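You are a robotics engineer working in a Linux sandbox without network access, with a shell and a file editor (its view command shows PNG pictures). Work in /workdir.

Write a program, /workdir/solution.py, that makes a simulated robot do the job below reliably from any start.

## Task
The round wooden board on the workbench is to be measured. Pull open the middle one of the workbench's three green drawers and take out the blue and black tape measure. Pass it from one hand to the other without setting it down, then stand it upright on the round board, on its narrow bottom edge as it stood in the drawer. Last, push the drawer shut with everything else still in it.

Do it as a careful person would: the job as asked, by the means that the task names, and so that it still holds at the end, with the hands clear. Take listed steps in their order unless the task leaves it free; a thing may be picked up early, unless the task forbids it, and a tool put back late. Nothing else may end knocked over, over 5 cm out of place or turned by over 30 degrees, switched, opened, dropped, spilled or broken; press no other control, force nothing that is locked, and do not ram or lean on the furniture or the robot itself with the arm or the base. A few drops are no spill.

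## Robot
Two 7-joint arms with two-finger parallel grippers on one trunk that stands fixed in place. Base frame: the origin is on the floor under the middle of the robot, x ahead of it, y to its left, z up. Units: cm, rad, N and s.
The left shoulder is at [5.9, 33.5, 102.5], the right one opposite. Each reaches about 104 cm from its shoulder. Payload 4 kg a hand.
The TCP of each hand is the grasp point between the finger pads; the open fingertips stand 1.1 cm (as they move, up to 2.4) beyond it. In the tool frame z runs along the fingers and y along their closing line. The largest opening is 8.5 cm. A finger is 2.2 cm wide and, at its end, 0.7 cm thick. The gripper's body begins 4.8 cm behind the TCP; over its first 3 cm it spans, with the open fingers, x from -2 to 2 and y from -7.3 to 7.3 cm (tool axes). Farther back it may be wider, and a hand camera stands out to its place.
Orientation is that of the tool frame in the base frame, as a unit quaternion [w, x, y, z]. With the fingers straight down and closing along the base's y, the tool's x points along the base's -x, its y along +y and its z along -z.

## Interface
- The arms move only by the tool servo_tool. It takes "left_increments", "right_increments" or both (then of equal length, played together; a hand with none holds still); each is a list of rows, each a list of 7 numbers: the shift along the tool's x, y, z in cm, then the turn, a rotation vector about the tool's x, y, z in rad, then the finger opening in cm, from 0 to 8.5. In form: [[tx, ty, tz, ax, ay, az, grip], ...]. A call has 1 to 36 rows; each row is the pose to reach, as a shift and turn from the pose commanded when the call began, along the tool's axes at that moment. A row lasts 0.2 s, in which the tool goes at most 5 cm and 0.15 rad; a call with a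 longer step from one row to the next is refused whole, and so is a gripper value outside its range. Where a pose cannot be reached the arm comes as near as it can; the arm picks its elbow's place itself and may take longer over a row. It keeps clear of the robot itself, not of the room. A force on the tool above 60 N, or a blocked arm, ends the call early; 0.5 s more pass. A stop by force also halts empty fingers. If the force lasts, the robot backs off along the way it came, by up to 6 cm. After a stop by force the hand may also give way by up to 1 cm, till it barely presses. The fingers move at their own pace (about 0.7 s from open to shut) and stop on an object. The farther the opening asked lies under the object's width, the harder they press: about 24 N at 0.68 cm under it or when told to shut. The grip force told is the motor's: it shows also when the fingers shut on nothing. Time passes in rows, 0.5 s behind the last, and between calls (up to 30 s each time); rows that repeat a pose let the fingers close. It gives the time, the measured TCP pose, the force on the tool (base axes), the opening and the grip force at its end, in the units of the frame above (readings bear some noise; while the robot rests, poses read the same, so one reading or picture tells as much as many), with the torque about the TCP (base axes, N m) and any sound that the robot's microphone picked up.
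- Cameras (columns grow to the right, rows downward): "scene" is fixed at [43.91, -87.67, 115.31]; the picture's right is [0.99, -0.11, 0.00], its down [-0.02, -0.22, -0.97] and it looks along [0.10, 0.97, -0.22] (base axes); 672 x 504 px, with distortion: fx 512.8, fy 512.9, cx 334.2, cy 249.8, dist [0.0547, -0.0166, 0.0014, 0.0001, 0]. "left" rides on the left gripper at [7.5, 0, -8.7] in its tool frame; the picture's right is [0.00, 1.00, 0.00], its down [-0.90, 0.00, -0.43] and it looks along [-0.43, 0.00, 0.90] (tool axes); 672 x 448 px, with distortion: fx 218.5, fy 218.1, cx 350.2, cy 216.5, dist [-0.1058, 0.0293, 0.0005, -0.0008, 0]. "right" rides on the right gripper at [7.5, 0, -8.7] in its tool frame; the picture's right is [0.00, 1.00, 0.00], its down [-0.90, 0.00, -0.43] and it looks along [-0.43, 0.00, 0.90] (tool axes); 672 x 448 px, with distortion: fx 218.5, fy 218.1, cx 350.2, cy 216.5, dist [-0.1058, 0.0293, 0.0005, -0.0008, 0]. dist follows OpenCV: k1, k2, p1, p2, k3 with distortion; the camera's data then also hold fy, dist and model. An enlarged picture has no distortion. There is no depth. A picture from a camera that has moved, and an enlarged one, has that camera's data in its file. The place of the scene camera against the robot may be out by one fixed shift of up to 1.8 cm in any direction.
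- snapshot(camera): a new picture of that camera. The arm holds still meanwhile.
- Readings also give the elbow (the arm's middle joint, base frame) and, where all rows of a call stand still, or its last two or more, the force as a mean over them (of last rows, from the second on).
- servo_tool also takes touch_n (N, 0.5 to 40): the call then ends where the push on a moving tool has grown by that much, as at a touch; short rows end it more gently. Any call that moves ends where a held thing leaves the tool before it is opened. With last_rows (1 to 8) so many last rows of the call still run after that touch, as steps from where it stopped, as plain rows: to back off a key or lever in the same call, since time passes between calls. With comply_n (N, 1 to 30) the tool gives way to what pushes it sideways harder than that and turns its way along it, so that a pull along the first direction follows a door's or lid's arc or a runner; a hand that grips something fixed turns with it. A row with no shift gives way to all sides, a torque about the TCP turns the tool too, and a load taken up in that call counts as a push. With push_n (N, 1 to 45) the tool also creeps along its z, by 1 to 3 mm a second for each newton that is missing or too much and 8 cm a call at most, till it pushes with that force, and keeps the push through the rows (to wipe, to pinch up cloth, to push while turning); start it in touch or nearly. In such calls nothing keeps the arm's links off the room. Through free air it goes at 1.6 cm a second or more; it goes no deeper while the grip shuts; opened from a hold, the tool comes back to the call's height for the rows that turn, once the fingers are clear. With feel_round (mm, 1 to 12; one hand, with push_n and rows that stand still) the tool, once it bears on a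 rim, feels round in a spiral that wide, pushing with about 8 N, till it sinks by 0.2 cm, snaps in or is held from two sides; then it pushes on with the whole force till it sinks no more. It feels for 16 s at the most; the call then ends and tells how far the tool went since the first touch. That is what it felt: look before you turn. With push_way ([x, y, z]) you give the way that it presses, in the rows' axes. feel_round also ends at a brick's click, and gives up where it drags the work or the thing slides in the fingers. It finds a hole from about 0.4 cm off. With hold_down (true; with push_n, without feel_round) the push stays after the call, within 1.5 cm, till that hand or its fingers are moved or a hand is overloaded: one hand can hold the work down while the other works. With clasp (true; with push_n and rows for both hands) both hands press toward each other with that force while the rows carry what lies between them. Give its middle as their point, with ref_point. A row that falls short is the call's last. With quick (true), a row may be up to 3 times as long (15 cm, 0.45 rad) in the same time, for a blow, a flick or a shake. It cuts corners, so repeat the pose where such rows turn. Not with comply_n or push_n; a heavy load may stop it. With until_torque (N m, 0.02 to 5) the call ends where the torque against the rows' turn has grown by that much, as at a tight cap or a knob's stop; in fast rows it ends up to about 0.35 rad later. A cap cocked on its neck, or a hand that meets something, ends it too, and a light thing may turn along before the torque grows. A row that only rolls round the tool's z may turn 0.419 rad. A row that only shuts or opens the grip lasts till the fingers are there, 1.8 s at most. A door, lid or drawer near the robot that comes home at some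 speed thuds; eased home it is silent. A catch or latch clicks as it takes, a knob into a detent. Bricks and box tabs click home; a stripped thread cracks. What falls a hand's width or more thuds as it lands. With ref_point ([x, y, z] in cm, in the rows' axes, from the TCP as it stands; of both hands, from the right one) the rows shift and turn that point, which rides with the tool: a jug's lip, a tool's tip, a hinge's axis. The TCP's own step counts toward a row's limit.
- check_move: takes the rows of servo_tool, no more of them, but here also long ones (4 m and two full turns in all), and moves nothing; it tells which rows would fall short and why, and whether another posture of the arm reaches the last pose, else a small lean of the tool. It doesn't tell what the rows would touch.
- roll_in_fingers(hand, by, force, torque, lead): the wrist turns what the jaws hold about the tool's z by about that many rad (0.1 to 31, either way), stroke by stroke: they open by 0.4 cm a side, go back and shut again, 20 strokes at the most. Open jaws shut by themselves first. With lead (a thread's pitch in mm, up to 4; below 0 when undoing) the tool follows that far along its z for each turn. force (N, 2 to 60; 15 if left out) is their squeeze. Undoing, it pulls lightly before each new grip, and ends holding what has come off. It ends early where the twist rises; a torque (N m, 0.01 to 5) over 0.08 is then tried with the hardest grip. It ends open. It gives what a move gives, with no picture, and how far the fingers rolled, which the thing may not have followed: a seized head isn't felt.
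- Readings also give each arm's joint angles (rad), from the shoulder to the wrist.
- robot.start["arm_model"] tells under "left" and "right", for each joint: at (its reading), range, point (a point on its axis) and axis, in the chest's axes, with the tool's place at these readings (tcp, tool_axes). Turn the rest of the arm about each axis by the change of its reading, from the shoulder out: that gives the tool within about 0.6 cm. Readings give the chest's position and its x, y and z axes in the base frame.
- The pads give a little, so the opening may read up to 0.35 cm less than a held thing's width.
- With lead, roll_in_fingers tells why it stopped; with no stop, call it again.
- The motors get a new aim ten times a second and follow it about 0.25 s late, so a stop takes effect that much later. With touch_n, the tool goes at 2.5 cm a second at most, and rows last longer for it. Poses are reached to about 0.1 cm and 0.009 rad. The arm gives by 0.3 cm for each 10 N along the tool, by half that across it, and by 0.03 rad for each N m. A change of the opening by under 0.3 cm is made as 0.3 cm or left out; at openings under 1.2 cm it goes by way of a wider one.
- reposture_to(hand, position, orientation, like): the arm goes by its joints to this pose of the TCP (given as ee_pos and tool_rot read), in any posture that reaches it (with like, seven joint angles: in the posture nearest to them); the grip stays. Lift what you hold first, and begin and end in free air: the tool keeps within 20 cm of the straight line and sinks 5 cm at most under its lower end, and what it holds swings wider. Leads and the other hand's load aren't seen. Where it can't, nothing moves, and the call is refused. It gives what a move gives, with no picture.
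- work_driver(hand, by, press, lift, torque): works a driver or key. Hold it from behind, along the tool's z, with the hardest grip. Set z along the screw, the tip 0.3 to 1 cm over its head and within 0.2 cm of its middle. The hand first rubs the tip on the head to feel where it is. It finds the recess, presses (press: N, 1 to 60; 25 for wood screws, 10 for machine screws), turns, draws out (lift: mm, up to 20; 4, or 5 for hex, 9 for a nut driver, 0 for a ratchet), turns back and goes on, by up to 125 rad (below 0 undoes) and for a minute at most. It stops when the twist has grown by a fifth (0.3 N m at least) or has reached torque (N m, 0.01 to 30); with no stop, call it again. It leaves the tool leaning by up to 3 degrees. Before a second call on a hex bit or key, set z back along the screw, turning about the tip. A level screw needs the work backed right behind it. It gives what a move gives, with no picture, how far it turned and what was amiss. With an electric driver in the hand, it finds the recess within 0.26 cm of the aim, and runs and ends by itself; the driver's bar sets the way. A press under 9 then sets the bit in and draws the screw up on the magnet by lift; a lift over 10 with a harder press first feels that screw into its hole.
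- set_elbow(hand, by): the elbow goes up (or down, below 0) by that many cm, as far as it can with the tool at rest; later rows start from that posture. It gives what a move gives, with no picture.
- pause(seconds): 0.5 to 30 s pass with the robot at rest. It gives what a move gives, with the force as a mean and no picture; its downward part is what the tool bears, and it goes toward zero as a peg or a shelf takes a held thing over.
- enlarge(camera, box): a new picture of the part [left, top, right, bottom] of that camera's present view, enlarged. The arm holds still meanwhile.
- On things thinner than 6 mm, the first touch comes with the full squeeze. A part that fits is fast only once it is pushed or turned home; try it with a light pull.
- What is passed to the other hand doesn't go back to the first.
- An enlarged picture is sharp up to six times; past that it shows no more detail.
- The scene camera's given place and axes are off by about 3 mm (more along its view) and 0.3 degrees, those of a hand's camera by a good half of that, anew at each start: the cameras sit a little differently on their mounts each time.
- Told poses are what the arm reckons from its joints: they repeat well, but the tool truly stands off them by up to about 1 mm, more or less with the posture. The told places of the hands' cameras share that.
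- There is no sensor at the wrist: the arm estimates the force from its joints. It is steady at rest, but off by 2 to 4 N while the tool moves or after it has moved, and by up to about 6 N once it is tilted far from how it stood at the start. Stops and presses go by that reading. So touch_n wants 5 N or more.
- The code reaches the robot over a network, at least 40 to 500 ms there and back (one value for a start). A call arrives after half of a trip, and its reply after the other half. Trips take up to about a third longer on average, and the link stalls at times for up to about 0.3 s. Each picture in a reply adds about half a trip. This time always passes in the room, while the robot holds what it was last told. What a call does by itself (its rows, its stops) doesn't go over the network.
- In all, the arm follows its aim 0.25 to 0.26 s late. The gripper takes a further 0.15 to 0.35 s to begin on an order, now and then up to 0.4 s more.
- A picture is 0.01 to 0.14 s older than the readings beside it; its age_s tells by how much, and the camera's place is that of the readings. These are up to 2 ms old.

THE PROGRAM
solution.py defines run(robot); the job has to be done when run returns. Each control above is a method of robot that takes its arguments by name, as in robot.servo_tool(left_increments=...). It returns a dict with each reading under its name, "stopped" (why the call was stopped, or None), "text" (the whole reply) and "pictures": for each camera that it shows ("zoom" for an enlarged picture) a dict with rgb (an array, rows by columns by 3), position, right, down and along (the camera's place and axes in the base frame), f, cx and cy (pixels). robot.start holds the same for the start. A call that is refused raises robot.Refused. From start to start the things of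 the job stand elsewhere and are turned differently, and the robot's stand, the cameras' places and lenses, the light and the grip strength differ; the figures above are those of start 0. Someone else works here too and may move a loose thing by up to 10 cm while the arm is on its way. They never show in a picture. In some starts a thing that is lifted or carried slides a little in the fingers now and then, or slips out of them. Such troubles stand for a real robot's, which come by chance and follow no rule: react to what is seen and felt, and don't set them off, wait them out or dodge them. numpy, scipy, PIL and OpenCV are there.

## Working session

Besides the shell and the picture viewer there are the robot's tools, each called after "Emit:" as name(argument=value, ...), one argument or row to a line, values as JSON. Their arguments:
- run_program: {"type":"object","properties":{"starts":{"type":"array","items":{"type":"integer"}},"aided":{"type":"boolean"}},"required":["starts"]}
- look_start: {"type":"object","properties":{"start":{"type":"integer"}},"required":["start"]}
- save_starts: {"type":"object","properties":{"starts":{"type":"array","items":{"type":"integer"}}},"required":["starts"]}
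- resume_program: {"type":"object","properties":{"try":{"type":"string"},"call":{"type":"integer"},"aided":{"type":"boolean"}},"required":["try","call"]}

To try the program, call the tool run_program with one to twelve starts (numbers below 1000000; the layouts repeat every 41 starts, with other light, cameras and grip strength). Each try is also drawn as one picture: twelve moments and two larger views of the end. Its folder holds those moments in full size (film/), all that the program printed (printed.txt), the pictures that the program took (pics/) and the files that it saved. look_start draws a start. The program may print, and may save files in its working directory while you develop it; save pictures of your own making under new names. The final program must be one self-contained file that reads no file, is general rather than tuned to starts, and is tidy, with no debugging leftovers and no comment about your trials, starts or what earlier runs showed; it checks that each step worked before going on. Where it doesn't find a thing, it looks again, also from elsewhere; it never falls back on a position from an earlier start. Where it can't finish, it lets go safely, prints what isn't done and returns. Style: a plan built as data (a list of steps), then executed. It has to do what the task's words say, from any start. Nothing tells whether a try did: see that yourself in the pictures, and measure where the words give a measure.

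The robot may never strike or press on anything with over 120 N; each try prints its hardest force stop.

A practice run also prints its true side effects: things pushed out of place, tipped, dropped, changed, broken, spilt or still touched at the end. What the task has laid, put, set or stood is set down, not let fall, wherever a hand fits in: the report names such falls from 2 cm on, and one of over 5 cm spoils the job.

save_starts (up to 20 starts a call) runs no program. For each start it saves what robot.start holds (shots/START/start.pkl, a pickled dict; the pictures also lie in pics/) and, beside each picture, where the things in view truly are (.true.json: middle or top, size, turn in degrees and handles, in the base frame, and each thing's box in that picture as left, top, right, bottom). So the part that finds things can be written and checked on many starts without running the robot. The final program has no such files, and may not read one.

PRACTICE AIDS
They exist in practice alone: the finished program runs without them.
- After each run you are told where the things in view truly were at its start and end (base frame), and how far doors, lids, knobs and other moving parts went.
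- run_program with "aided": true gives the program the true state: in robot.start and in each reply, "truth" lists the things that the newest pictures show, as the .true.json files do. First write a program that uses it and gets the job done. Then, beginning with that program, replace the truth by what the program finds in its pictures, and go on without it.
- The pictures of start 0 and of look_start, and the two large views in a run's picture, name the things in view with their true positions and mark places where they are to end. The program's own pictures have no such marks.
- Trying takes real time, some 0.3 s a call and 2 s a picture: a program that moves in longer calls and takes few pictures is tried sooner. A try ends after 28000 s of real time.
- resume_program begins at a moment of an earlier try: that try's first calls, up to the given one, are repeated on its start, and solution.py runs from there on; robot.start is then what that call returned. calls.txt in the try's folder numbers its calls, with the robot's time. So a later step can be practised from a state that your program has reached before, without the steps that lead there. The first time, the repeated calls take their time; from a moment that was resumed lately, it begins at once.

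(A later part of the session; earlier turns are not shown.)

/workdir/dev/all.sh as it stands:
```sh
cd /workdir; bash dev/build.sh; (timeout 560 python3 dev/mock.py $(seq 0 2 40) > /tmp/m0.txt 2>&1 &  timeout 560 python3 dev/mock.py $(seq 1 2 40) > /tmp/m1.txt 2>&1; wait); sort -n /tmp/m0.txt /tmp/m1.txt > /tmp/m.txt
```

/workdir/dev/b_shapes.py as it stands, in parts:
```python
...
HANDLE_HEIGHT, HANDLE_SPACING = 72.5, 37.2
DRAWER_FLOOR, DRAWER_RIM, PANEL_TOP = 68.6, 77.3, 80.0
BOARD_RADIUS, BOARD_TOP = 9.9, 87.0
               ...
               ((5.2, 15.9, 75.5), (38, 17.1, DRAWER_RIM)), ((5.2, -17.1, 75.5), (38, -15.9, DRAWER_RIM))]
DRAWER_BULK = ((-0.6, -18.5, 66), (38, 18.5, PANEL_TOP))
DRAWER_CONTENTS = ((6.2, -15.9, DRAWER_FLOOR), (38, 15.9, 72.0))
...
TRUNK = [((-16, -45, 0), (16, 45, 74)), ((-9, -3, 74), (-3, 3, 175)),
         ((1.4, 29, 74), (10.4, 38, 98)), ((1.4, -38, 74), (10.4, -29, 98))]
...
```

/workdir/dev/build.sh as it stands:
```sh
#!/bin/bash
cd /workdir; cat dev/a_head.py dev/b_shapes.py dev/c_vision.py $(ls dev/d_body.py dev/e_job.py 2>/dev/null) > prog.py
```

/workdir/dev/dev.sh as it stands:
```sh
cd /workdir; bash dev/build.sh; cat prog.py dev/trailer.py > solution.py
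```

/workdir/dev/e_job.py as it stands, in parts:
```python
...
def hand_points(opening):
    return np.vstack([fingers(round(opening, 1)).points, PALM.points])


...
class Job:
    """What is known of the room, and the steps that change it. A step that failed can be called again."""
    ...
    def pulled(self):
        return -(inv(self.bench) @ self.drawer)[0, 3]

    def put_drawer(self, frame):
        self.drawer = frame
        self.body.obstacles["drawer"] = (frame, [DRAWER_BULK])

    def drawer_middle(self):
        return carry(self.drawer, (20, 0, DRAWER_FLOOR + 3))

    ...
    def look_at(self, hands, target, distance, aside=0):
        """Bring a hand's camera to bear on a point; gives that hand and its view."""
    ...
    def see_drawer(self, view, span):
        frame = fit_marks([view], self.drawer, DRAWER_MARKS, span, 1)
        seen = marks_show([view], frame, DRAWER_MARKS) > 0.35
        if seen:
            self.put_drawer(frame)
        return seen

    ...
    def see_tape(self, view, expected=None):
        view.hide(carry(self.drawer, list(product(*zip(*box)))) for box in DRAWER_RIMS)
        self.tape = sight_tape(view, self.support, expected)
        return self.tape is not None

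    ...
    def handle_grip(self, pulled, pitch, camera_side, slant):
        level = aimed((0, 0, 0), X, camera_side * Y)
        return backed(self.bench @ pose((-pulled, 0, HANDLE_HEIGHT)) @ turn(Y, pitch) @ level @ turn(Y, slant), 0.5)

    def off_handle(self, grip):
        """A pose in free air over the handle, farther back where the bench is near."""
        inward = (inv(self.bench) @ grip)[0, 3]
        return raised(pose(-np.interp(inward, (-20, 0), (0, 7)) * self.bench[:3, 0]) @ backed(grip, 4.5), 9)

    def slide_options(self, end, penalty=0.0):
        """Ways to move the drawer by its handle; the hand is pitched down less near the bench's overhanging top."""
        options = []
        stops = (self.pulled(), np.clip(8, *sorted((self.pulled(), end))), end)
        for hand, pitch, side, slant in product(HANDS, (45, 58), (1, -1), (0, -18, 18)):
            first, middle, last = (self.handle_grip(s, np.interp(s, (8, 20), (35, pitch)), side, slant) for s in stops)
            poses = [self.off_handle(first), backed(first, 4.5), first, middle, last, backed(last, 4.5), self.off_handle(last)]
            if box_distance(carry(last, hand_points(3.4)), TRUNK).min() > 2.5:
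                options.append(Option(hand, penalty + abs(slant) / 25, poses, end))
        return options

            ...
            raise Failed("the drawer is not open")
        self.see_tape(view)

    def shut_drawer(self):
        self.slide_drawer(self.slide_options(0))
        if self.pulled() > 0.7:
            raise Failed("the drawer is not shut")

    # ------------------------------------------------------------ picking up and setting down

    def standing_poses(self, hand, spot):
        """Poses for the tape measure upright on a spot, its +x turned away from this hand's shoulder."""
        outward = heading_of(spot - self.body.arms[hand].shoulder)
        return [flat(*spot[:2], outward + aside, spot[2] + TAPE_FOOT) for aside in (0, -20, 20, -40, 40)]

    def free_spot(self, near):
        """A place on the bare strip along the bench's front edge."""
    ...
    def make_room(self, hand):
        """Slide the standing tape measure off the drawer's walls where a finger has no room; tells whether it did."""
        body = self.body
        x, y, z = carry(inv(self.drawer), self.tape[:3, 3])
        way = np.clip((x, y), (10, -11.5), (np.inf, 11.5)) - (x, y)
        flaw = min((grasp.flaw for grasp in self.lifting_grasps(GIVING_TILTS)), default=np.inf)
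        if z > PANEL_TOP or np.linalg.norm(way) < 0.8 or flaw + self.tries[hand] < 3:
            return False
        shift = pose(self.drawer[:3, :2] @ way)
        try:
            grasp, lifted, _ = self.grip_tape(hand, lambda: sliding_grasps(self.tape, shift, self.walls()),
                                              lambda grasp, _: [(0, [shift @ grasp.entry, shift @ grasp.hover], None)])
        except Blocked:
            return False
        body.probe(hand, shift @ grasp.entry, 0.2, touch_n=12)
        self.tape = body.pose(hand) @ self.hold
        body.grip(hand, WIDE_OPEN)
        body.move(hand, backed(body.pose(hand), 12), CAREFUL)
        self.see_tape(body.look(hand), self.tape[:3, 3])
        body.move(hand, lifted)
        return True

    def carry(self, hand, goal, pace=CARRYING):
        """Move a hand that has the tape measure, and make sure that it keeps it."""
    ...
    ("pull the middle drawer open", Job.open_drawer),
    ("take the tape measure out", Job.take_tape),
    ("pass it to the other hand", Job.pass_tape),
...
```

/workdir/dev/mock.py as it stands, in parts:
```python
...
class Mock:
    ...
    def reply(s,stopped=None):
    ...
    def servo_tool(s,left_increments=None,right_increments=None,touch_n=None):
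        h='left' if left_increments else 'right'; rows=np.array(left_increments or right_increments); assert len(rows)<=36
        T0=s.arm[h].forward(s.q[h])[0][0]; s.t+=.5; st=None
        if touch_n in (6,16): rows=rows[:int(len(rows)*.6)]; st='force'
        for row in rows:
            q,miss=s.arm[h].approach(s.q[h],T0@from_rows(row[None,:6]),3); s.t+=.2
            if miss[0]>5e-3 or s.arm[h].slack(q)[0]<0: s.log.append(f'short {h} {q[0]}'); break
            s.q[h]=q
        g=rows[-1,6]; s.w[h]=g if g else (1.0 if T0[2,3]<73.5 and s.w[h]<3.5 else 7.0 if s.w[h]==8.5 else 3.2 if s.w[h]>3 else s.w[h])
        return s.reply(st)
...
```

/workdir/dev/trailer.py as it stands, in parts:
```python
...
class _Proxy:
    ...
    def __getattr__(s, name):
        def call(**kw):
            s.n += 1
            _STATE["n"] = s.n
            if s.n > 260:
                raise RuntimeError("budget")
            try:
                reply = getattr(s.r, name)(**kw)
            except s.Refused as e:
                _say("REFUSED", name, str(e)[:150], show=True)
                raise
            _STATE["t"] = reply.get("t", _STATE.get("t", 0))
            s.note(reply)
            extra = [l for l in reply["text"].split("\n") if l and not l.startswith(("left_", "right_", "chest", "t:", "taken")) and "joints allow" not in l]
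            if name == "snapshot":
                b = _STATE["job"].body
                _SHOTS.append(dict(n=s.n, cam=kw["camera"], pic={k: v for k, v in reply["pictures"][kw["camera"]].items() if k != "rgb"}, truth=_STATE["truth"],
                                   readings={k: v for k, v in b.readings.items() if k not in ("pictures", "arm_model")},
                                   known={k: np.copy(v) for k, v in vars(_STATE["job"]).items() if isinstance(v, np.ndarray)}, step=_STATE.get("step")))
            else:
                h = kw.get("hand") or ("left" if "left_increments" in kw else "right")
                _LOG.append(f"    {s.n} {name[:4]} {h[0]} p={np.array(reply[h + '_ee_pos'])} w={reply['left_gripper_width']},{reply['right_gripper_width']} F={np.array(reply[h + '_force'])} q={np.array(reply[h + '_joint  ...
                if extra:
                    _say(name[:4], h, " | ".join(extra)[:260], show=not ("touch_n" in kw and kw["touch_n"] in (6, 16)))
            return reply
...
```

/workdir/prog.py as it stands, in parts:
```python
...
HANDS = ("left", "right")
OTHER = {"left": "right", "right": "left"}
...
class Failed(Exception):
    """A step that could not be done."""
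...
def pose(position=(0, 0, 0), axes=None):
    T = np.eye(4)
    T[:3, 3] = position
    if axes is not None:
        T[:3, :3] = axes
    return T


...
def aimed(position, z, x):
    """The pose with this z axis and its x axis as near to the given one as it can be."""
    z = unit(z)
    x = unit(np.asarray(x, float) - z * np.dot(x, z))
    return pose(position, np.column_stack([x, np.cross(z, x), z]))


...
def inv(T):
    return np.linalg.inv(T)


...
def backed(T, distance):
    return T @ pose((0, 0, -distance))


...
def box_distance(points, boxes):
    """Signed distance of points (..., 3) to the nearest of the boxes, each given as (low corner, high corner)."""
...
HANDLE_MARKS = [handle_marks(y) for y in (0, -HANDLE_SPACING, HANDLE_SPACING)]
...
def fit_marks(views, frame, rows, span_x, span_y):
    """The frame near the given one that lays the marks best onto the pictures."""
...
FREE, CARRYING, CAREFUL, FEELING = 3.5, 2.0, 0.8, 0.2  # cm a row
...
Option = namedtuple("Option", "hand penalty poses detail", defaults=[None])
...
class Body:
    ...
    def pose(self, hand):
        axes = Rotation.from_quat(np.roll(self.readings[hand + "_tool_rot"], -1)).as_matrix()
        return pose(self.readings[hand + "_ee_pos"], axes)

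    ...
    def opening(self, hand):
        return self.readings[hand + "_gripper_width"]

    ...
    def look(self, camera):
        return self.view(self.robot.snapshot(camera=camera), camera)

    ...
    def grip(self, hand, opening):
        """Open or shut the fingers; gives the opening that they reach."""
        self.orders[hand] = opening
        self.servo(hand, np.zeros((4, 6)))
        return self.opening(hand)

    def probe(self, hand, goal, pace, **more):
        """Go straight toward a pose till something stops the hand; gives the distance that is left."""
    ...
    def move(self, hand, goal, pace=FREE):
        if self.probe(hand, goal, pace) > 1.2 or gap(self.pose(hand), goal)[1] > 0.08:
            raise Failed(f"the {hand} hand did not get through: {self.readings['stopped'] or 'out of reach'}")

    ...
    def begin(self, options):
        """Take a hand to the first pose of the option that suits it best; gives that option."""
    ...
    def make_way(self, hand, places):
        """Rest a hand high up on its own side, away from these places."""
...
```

View /workdir/runs/015_start34/film.png

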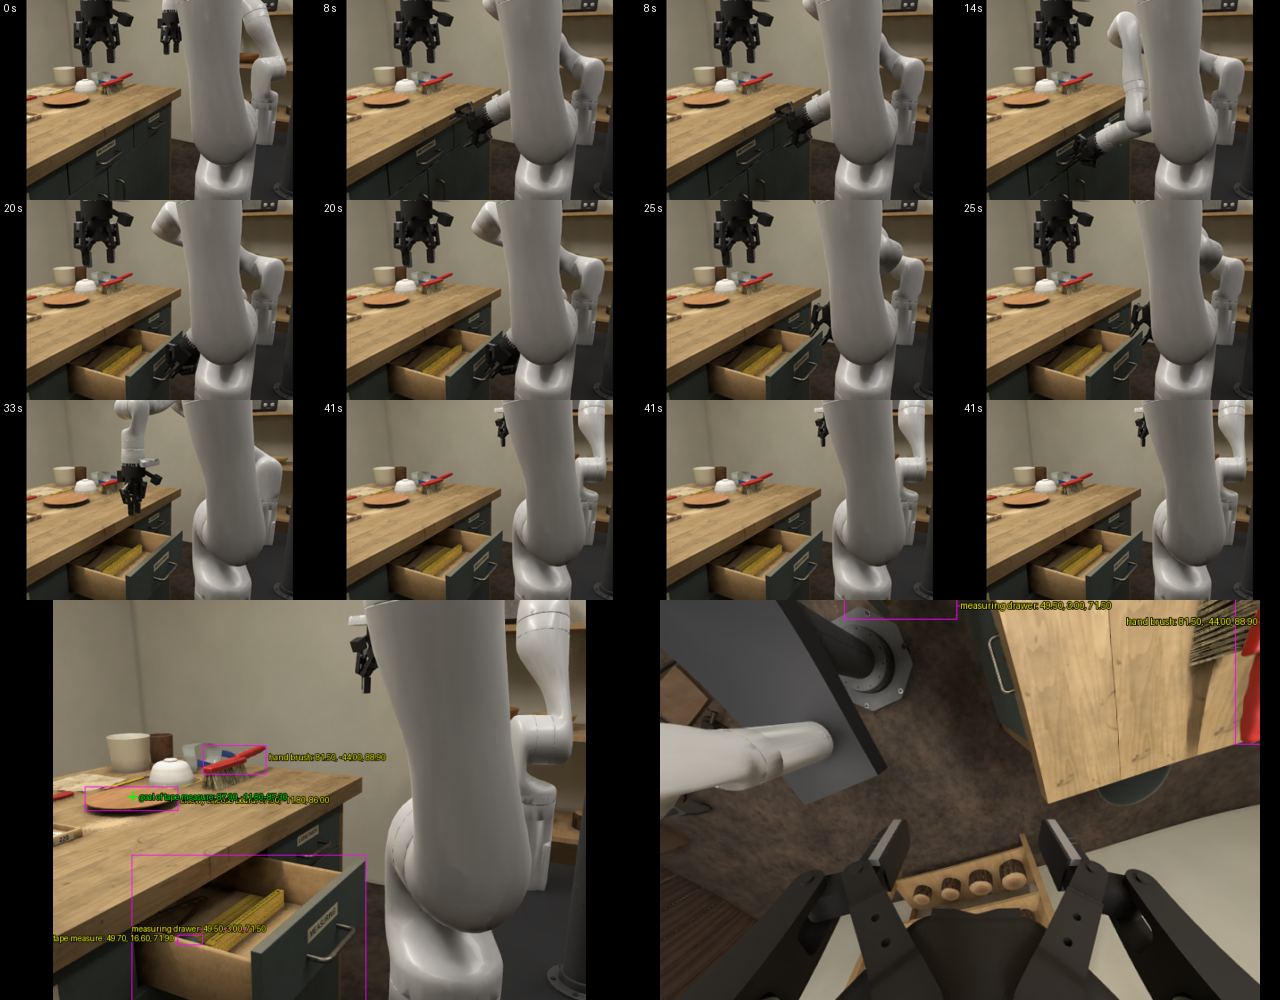

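```bash
cd /workdir; python3 - <<'E'
p='dev/e_job.py'; s=open(p).read()
old=s[s.index('    def slide_options'):s.index('    # ------------------------------------------------------------ picking up')]
new='''    def sliding(self, first, middle, last):
        return [self.off_handle(first), backed(first, 4.5), first, middle, last, backed(last, 4.5), self.off_handle(last)]

    def handle_options(self, end, penalty=0.0):
        """Ways to move the drawer by its handle; the hand is pitched down less near the bench's overhanging top."""
        options = []
        stops = (self.pulled(), np.clip(8, *sorted((self.pulled(), end))), end)
        for hand, pitch, side, slant in product(HANDS, (45, 58), (1, -1), (0, -18, 18)):
            grips = [self.handle_grip(stop, np.interp(stop, (8, 20), (35, pitch)), side, slant) for stop in stops]
            if box_distance(carry(np.array(grips), hand_points(3.4)), TRUNK).min() > 2.5:
                options.append(Option(hand, penalty + abs(slant) / 25, self.sliding(*grips), end))
        return options

    def panel_options(self, end):
        """Ways to move the open drawer by the top of its front, for where the handle is too near the trunk."""
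        options = []
        for hand, y, side in product(HANDS, (0, -8, 8), (1, -1)):
            grips = [self.bench @ aimed((PANEL_MIDDLE - stop, y, PANEL_TOP + 0.4), -Z, side * Y)
                     for stop in np.linspace(self.pulled(), end, 3)]
            options.append(Option(hand, abs(y) / 16, self.sliding(*grips), end))
        return options

    def widest(self):
        """How far the drawer may come out and stay clear of the trunk."""
        return max(end for end in range(31) if box_distance(
            carry(self.bench @ pose((-end, 0, 0)), DRAWER_FRONT), TRUNK).min() > 1.5)

    def slide_drawer(self, options):
        """Take hold of the drawer, draw or ease it to where the best option ends and let go; gives the hand."""
        body, start, inward = self.body, self.drawer, self.bench[:3, 0]
        hand, _, (_, before, first, middle, last, _, _), end = body.begin(options)
        body.orders[hand] = 3.4
        body.move(hand, before, CARRYING)
        gripped = body.probe(hand, first, 0.5, touch_n=10) < 0.8 and 0.5 < body.grip(hand, 0) < 2.2
        if gripped:
            for goal in (middle, last if end else pose(-1.2 * inward) @ last):
                if body.probe(hand, goal, 1.0) > 1.5:
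                    break
            else:
                if not end:
                    body.probe(hand, pose(1.6 * inward) @ last, 0.065, touch_n=14)
            self.put_drawer(start @ pose(((body.pose(hand) - first)[:3, 3] @ inward, 0, 0)))
            gripped = body.opening(hand) > 0.5
        body.grip(hand, 3.2)
        released = body.pose(hand)
        body.probe(hand, backed(released, 4.5), CAREFUL)
        body.probe(hand, self.off_handle(released), FREE)
        if not gripped:
            span = 2 + abs(self.pulled() + (inv(self.bench) @ start)[0, 3])
            self.put_drawer(fit_marks([body.look(hand)], self.drawer, HANDLE_MARKS[0], span, 1))
            raise Failed("the fingers missed or lost the drawer")
        return hand

    def look_into_drawer(self, hand):
        self.body.make_way(OTHER[hand], [self.drawer_middle()])
        for aside, span in ((0, 1.5), (30, 30), (-30, 30)):
            view = self.look_at([hand], self.drawer_middle(), 33, aside)[1]
            if self.see_drawer(view, span):
                break
        if self.pulled() < 19:
            raise Failed("the drawer is not open")
        self.see_tape(view)

    def open_drawer(self):
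        options = []
        for end in range(self.widest(), 20, -1):
            if len(options) < 60:
                options += self.handle_options(end, (30 - end) / 3)
        self.look_into_drawer(self.slide_drawer(options))

    def open_wider(self):
        """Draw the drawer out farther if the tape measure is near or under the bench's top."""
        covered = self.tape is None or carry(inv(self.bench), self.tape[:3, 3])[0] > -7
        if covered and self.pulled() < self.widest() - 2:
            with suppress(Blocked):
                self.look_into_drawer(self.slide_drawer(self.panel_options(self.widest())))

    def shut_drawer(self):
        try:
            self.slide_drawer(self.handle_options(0))
        except Blocked:
            if self.pulled() < 18:
                raise
            self.slide_drawer(self.panel_options(16))
            self.slide_drawer(self.handle_options(0))
        if self.pulled() > 0.7:
            raise Failed("the drawer is not shut")

'''
s=s.replace(old,new)
s=s.replace('''    ("take the tape measure out", Job.take_tape),''','''    ("open it as far as is needed", Job.open_wider),
    ("take the tape measure out", Job.take_tape),''')
s=s.replace("np.clip((x, y), (10, -11.5), (np.inf, 11.5))","np.clip((x, y), (10, -11), (np.inf, 11))")
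open(p,'w').write(s)
p='dev/b_shapes.py'; s=open(p).read()
s=s.replace("DRAWER_FLOOR, DRAWER_RIM, PANEL_TOP = 68.6, 77.3, 80.0","DRAWER_FLOOR, DRAWER_RIM, PANEL_TOP, PANEL_MIDDLE = 68.6, 77.3, 80.0, 4.3")
s=s.replace("DRAWER_BULK =","DRAWER_FRONT = np.vstack([np.linspace((3.4, -18.5, 70), (3.4, 18.5, 70), 20), [(0, -5.5, 70), (0, 5.5, 70)]])\nDRAWER_BULK =")
open(p,'w').write(s)
p='dev/mock.py'; s=open(p).read()
s=s.replace("touch_n in (6,16)","touch_n in (6,14)").replace("1.0 if T0[2,3]<73.5 and s.w[h]<3.5","1.0 if (T0[2,3]<73.5 or 80<T0[2,3]<81) and s.w[h]<3.5")
open(p,'w').write(s)
p='dev/trailer.py'; s=open(p).read()
s=s.replace("in (6, 16)","in (6, 14)").replace("F={np.array(reply[h + '_force'])}","G={reply[h + '_grip_force']} F={np.array(reply[h + '_force'])}")
open(p,'w').write(s)
E
bash dev/all.sh; cut -c1-230 /tmp/m.txt
```

```text
0 [9.9, 12.8, 178] find:l4.1,r1.9 open:l1.1,r1.8,r0.3,l0.5 s=28 open: take:r1.7s,l5.3 pass:r0.9 stan:l0.2,r1.8,r1.8 clea:r0.2 shut:l1.2s,r2.1s clea:l0.4 t=124 n=52 cpu=8
1 [14.3, 10.1, 60] find:l4.1s,r2.9 open:l2.0,r1.1,l0.2,r0.6 s=28 open: take:r0.2,r1.6s,l2.9 pass:r0.4 stan:l0.3,r1.0,r0.8 clea:r0.2 shut:l2.0s,r1.5s clea:r0.4 t=132 n=55 cpu=10
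2 [12.7, 9.1, -2] find:l3.4,r1.6 open:l3.5,r3.3,l0.2,r0.9 s=23 open: take:r0.3,r2.1s,l3.1 pass:r0.9s stan:l0.3,r1.4,r1.1 clea:r0.7 shut:l2.0s,r0.9 clea:r0.4 t=126 n=54 cpu=10
3 [13.6, 8.4, -169] find:l3.5,r2.0s open:l2.8,r3.7,r0.2,l0.6 s=23 open: take:r1.9s,l3.4s pass:r0.5 stan:l0.3,r0.9,r0.8 clea:r0.8s shut:l1.4s,r2.2s clea:l1.2s t=143 n=59 cpu=9
4 [10.4, 12.5, -155] find:l4.6s,r2.8 open:l3.5,r1.1,l0.5,r0.5 s=28 open: take:r0.1,r1.9s,l5.6s pass:r0.8s stan:l0.4,r1.0,r0.8 clea:l0.1,r0.5 shut:l2.2s,r1.3s clea:r0.8 t=138 n=58 cpu=10
5 [11.6, 12.2, 160] find:l3.0,r2.8 open:l1.1,r0.5,l0.2,r0.5 s=30 open: take:r0.2,r2.5s,l3.9 pass:r0.6s stan:l0.2,r0.4,r0.4 clea:r0.3 shut:l1.8s,r1.4s clea:r1.0s t=133 n=56 cpu=9
6 [10.4, 11.5, -176] find:l4.3s,r2.8 open:l1.4,r0.5,l0.3,r0.6 s=30 open: take:r0.1,r2.3s,l3.6 pass:r0.7s stan:l0.3,r0.8,r0.8 clea:r0.3 shut:l2.0s,r1.4s clea:r1.0s t=134 n=55 cpu=10
7 [10.6, 9.7, -17] find:l3.5s,r1.5 open:l3.6,r2.8,l0.3,r0.6 s=23 open: take:r0.2,r2.0s,l2.8 pass:r0.7s stan:l0.2,r1.4,r1.1 clea:r0.7 shut:l2.0s,r0.9 clea:r0.4 t=124 n=54 cpu=10
8 [16.5, 4.9, 91] find:l3.5,r1.5 open:l3.5,r3.4,l0.2,r0.5 s=23 open:l-,r0.3,r0.3 take:r0.3,r2.0s,l2.5 pass:r0.8s stan:l0.3,r1.6,r1.4 clea:r0.5 shut:l0.6s,r0.2,l-,r1.1s clea:r1.1s t=171 n=77 cpu=10
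9 [13, 8.8, -177] find:l4.0,r2.8 open:l0.5,r0.9,r0.2,l0.5 s=30 open: take:r2.5s,l3.5s pass:r0.6 stan:l0.2,r1.4,r1.0 clea:r0.7s shut:l1.3s,r1.4 clea:l0.4 t=127 n=55 cpu=9
10 [15.2, 8.3, -89] find:l3.7,r2.9 open:l-,r1.9,l0.2,r0.6 s=28 open: take:l2.2s,r3.5s pass:l0.8s stan:r0.5s,l1.1,l1.1 clea:l0.3 shut:l2.7s,r1.7s clea:r0.3 t=135 n=56 cpu=8
11 [10.4, 12.1, 118] find:l2.6,r2.8 open:l-,r3.2,l0.3,r0.5 s=23 open: take:r0.1,r1.8s,l3.1s pass:r0.7s stan:l0.1,r1.6,r1.4 clea:r0.7s shut:l2.6s,r1.5s clea:r0.8 t=135 n=57 cpu=8
12 [16.1, -7.3, 93] find:l3.9,r2.8 open:l1.0,r0.5,l0.2,r0.6 s=30 open: take:r0.2,r2.0s,l2.6 pass:r0.4 stan:l0.2,r1.0,r1.0 clea:r0.2 shut:l1.9s,r1.4s clea:r1.0s t=138 n=55 cpu=9
13 [12.4, 9.3, 130] find:l-,r1.9s open:l2.1s,r4.7s,r0.2,l1.1 s=29 open: take:r5.5s,l7.3s pass:r2.3s stan:l0.2,r1.4,r0.9 clea:r0.8s shut:l1.4s,r2.6s clea:l0.4 t=148 n=59 cpu=7
14 [10, 12.1, 68] find:l3.7s,r3.8 open:l1.0,r-,l1.3s s=30 open: take:r5.5s,l14.1 pass:r2.6s stan:l0.4,r1.3,r1.2 clea:r0.3 shut:l0.8,r- clea:l0.3 t=137 n=55 cpu=6
15 [11.48, 11.14, 119.0] find:l3.2,r2.1 open:l2.8,r-,r0.6,l0.6 s=23 open: take:r1.7s,l2.6 pass:r0.7s stan:l0.2,r0.3,r0.3 clea:r0.2 shut:l1.5s,r2.2s clea:l0.3 t=127 n=54 cpu=8
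16 [10.9, 7.6, 172] find:l1.8,r2.8 open:l-,r2.9,l0.3,r0.5 s=23 open: take:r0.1,r2.2s,l2.8 pass:r1.0s stan:l0.2,r1.3,r1.2 clea:r0.5 shut:l2.8s,r1.2s clea:r0.3 t=126 n=54 cpu=9
17 [13.5, 11.9, 138] find:l3.3,r2.8 open:l1.3,r0.7,l0.3,r0.8 s=30 open: take:r0.1,r2.4s,l2.9 pass:r0.9s stan:l0.1,r1.1,r1.0 clea:r0.3 shut:l2.0s,r1.4s clea:r0.4 t=134 n=55 cpu=9
18 [11.2, 12.2, -100] find:l3.3,r1.5 open:l2.6,r3.4,r0.3,l0.6 s=24 open: take:r2.0s,l3.8s pass:r0.8s stan:l0.2,r1.7,r1.4 clea:r0.7s shut:l1.4s,r2.2s clea:l0.4 t=132 n=57 cpu=9
19 [12, 9.9, 90] find:l2.8,r2.8 open:l2.9,r1.4,l0.2,r0.9 s=30 open: take:r0.2,r2.4s,l2.9 pass:r1.2s stan:l0.2,r1.6,r1.4 clea:r0.6 shut:l2.6s,r1.2s clea:r0.8s t=132 n=55 cpu=9
20 [13.92, 7.51, -19.0] find:l4.1s,r2.8 open:l2.3,r1.6,l0.2,r0.5 s=28 open: take:r0.2,r1.7s,l2.7 pass:r0.6s stan:l0.2,r0.4,r0.3 clea:r0.3 shut:l2.0s,r1.3s clea:r1.1s t=133 n=55 cpu=9
21 [10.04, 11.77, -62.0] find:l3.6s,r1.5 open:l3.5,r3.4,l0.2,r0.6 s=23 open: take:r0.2,r1.6s,l3.1 pass:r0.7s stan:l0.1,r0.9,r0.8 clea:r0.4 shut:l1.9s,r1.2s clea:r1.2s t=128 n=56 cpu=9
22 [13.3, 13.91, 171.0] find:l3.0,r2.8 open:l4.7,r1.1,l0.2,r0.5 s=28 open: take:r0.2,l4.4,r1.9s,l3.5 pass:r0.9s stan:l0.3,r1.3,r1.1 clea:r0.6 shut:l2.0s,r1.0 clea:r0.3 t=150 n=64 cpu=10
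23 [12.37, 7.89, 28.0] find:l3.7,r2.8 open:l-,r1.5,l0.3,r0.6 s=28 open: take:r0.1,r1.9s,l2.6 pass:r0.5 stan:l0.2,r1.3,r0.8 clea:r0.8s shut:l2.8s,r1.7s clea:r0.9s t=131 n=56 cpu=9
24 [13.43, 12.14, 159.0] find:l3.5,r2.8 open:l3.8,r1.1,l0.2,r0.6 s=28 open: take:r0.1,r1.7s,l3.3 pass:r0.6s stan:l0.2,r1.0,r0.9 clea:r0.4 shut:l2.0s,r1.4s clea:r0.8 t=132 n=54 cpu=9
25 [14.5, 11.26, 132.0] find:l3.4,r2.8 open:l5.3s,r1.1,l0.2,r0.5 s=28 open: take:r0.1,r1.8s,l2.6 pass:r0.7s stan:l0.2,r0.6,r0.6 clea:r0.4 shut:l2.0s,r1.3s clea:r0.8 t=131 n=55 cpu=9
26 [15.9, -2.9, -92] find:l2.4,r3.1 open:l-,r3.3s,l0.2,r0.9 s=23 open: take:l4.8s,r7.7s pass:l1.8s stan:r0.7s,l1.5,l1.1 clea:l1.1 shut:l2.6s,r1.6s clea:r0.4 t=144 n=59 cpu=7
27 [11.27, 11.67, -172.0] find:l2.0,r2.8 open:l-,r3.1,l0.4,r0.5 s=23 open: take:l0.3,l2.2s,r5.0s pass:l0.7s stan:r0.5,l1.1,l0.7 clea:l0.2 shut:l2.8s,r1.0 clea:r1.0 t=130 n=56 cpu=8
28 [16.09, 13.08, -168.0] find:l2.9,r1.5 open:l2.8,r-,r0.3,l0.6 s=23 open:l0.3,r-,l0.3 take:l3.5,r1.6s,l3.2 pass:r0.6s stan:l0.7,r0.7,r0.4 clea:r0.5 shut:l0.2,r0.2,l1.2s,r- clea:l1.1s t=186 n=86 cpu=11
29 [15.93, 12.3, 172] find:l1.8,r2.8 open:l5.4,r3.0,l0.3,r0.5 s=23 open:l-,r0.3,r0.3 take:r0.2,r2.3s,l4.8 pass:r0.7s stan:l0.2,r0.6,r0.6 clea:r0.4 shut:l1.1s,r0.3,l-,r1.2s clea:r0.3 t=161 n=75 cpu=9
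30 [13.8, 12.4, -175] find:l4.1,r2.9 open:l5.6,r1.2,l0.2,r0.6 s=28 open: take:r0.1,r1.3,l4.1 pass:r0.3 stan:l0.3,r0.7,r0.6 clea:r0.4 shut:l2.0s,r1.4s clea:r0.9 t=128 n=54 cpu=9
31 [14.2, 8.5, 180] find:l3.6s,r1.5 open:l3.5,r3.5,l0.2,r0.9 s=23 open: take:r0.3,r1.9s,l3.4s pass:r0.6s stan:l0.3,r1.4,r0.8 clea:r0.3 shut:l1.8,r0.9 clea:r0.4 t=129 n=56 cpu=8
32 [16.5, 13.4, 174] find:l1.9,r2.8 open:l-,r3.7,l0.2,r0.5 s=23 open:l-,r0.3,r0.3 take:r0.2,l3.3,r1.8s,l2.9 pass:r0.7s stan:l0.2,r1.1,r0.9 clea:r0.5 shut:l1.1s,r0.2,l-,r1.2s clea:r1.1s t=192 n=87 cpu=13
33 [12.6, 12.3, -99] find:l3.3s,r2.8 open:l7.5s,r1.1,l0.4,r0.5 s=28 open: take:r0.2,r2.2s,l3.7s pass:r0.9s stan:l0.2,r1.2,r1.1 clea:r0.5 shut:l2.9s,r1.2s clea:r0.9s t=131 n=56 cpu=10
34 [20.67, 13.3, 171] find:l3.3,r1.6 open:l3.5,r3.0,l0.2,r0.5 s=23 open:l-,r0.3,r0.3 take:r0.3,l3.4,r2.0s,l3.0 pass:r0.8s stan:l0.3,r0.9,r0.8 clea:r0.5 shut:l0.3,r0.6s,l1.5,r- clea:l0.3 t=188 n=84 cpu=12
35 [12.1, 8.1, 18] find:l1.7,r2.8 open:l5.0,r2.9,l0.3,r0.5 s=23 open: take:l0.0,l1.9s,r3.0 pass:l0.6s stan:r0.2,l1.0,l1.0 clea:l0.4 shut:l2.7s,r1.3s clea:r0.3 t=126 n=54 cpu=9
36 [13.05, 13.2, -13] find:l3.9,r1.5 open:l2.4,r4.1,r0.3,l0.6 s=24 open: take:l4.0,r2.0s,l3.3 pass:r0.8s stan:l2.3,r1.2,r1.0 clea:r0.5 shut:l1.2s,r2.1s clea:l0.3 t=146 n=63 cpu=10
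37 [11.45, 11.7, -13] find:l4.1,r1.5 open:l2.8,r3.8,r0.2,l0.6 s=23 open: take:r1.4s,l3.3 pass:r0.5s stan:l0.9,r0.7,r0.7 clea:r0.2 shut:l1.2s,r2.1s clea:l0.4 t=123 n=52 cpu=8
38 [9.9, 12.8, 178] find:l3.5s,r1.8 open:l3.6,r3.3,l0.3,r0.6 s=23 open: take:r0.2,r1.5s,l4.8 pass:r0.9s stan:l0.2,r1.6,r1.5 clea:r0.4 shut:l1.9s,r1.0 clea:r0.3 t=123 n=54 cpu=9
39 [14.3, 10.1, 60] find:l2.5,r2.8 open:l-,r3.0,l0.3,r0.5 s=23 open: take:r0.2,r1.6s,l2.3 pass:r0.7s stan:l0.2,r1.2,r1.1 clea:r0.5 shut:l2.9s,r1.4s clea:r0.3 t=128 n=55 cpu=9
40 [12.7, 9.1, -2] find:l3.0,r1.8 open:l3.5,r3.3,l0.2,r0.9 s=23 open: take:r0.3,r2.1s,l3.0 pass:r0.9s stan:l0.3,r1.1,r1.0 clea:r0.5 shut:l1.9s,r1.2s clea:r0.9 t=126 n=54 cpu=9
```

```bash
cd /workdir; bash dev/dev.sh; python3 -c "
for l in (34,32,38,39,40,8,28,29,32): print(l, l+41*25, l+41*250)"
```

```text
34 1059 10284
32 1057 10282
38 1063 10288
39 1064 10289
40 1065 10290
8 1033 10258
28 1053 10278
29 1054 10279
32 1057 10282
```

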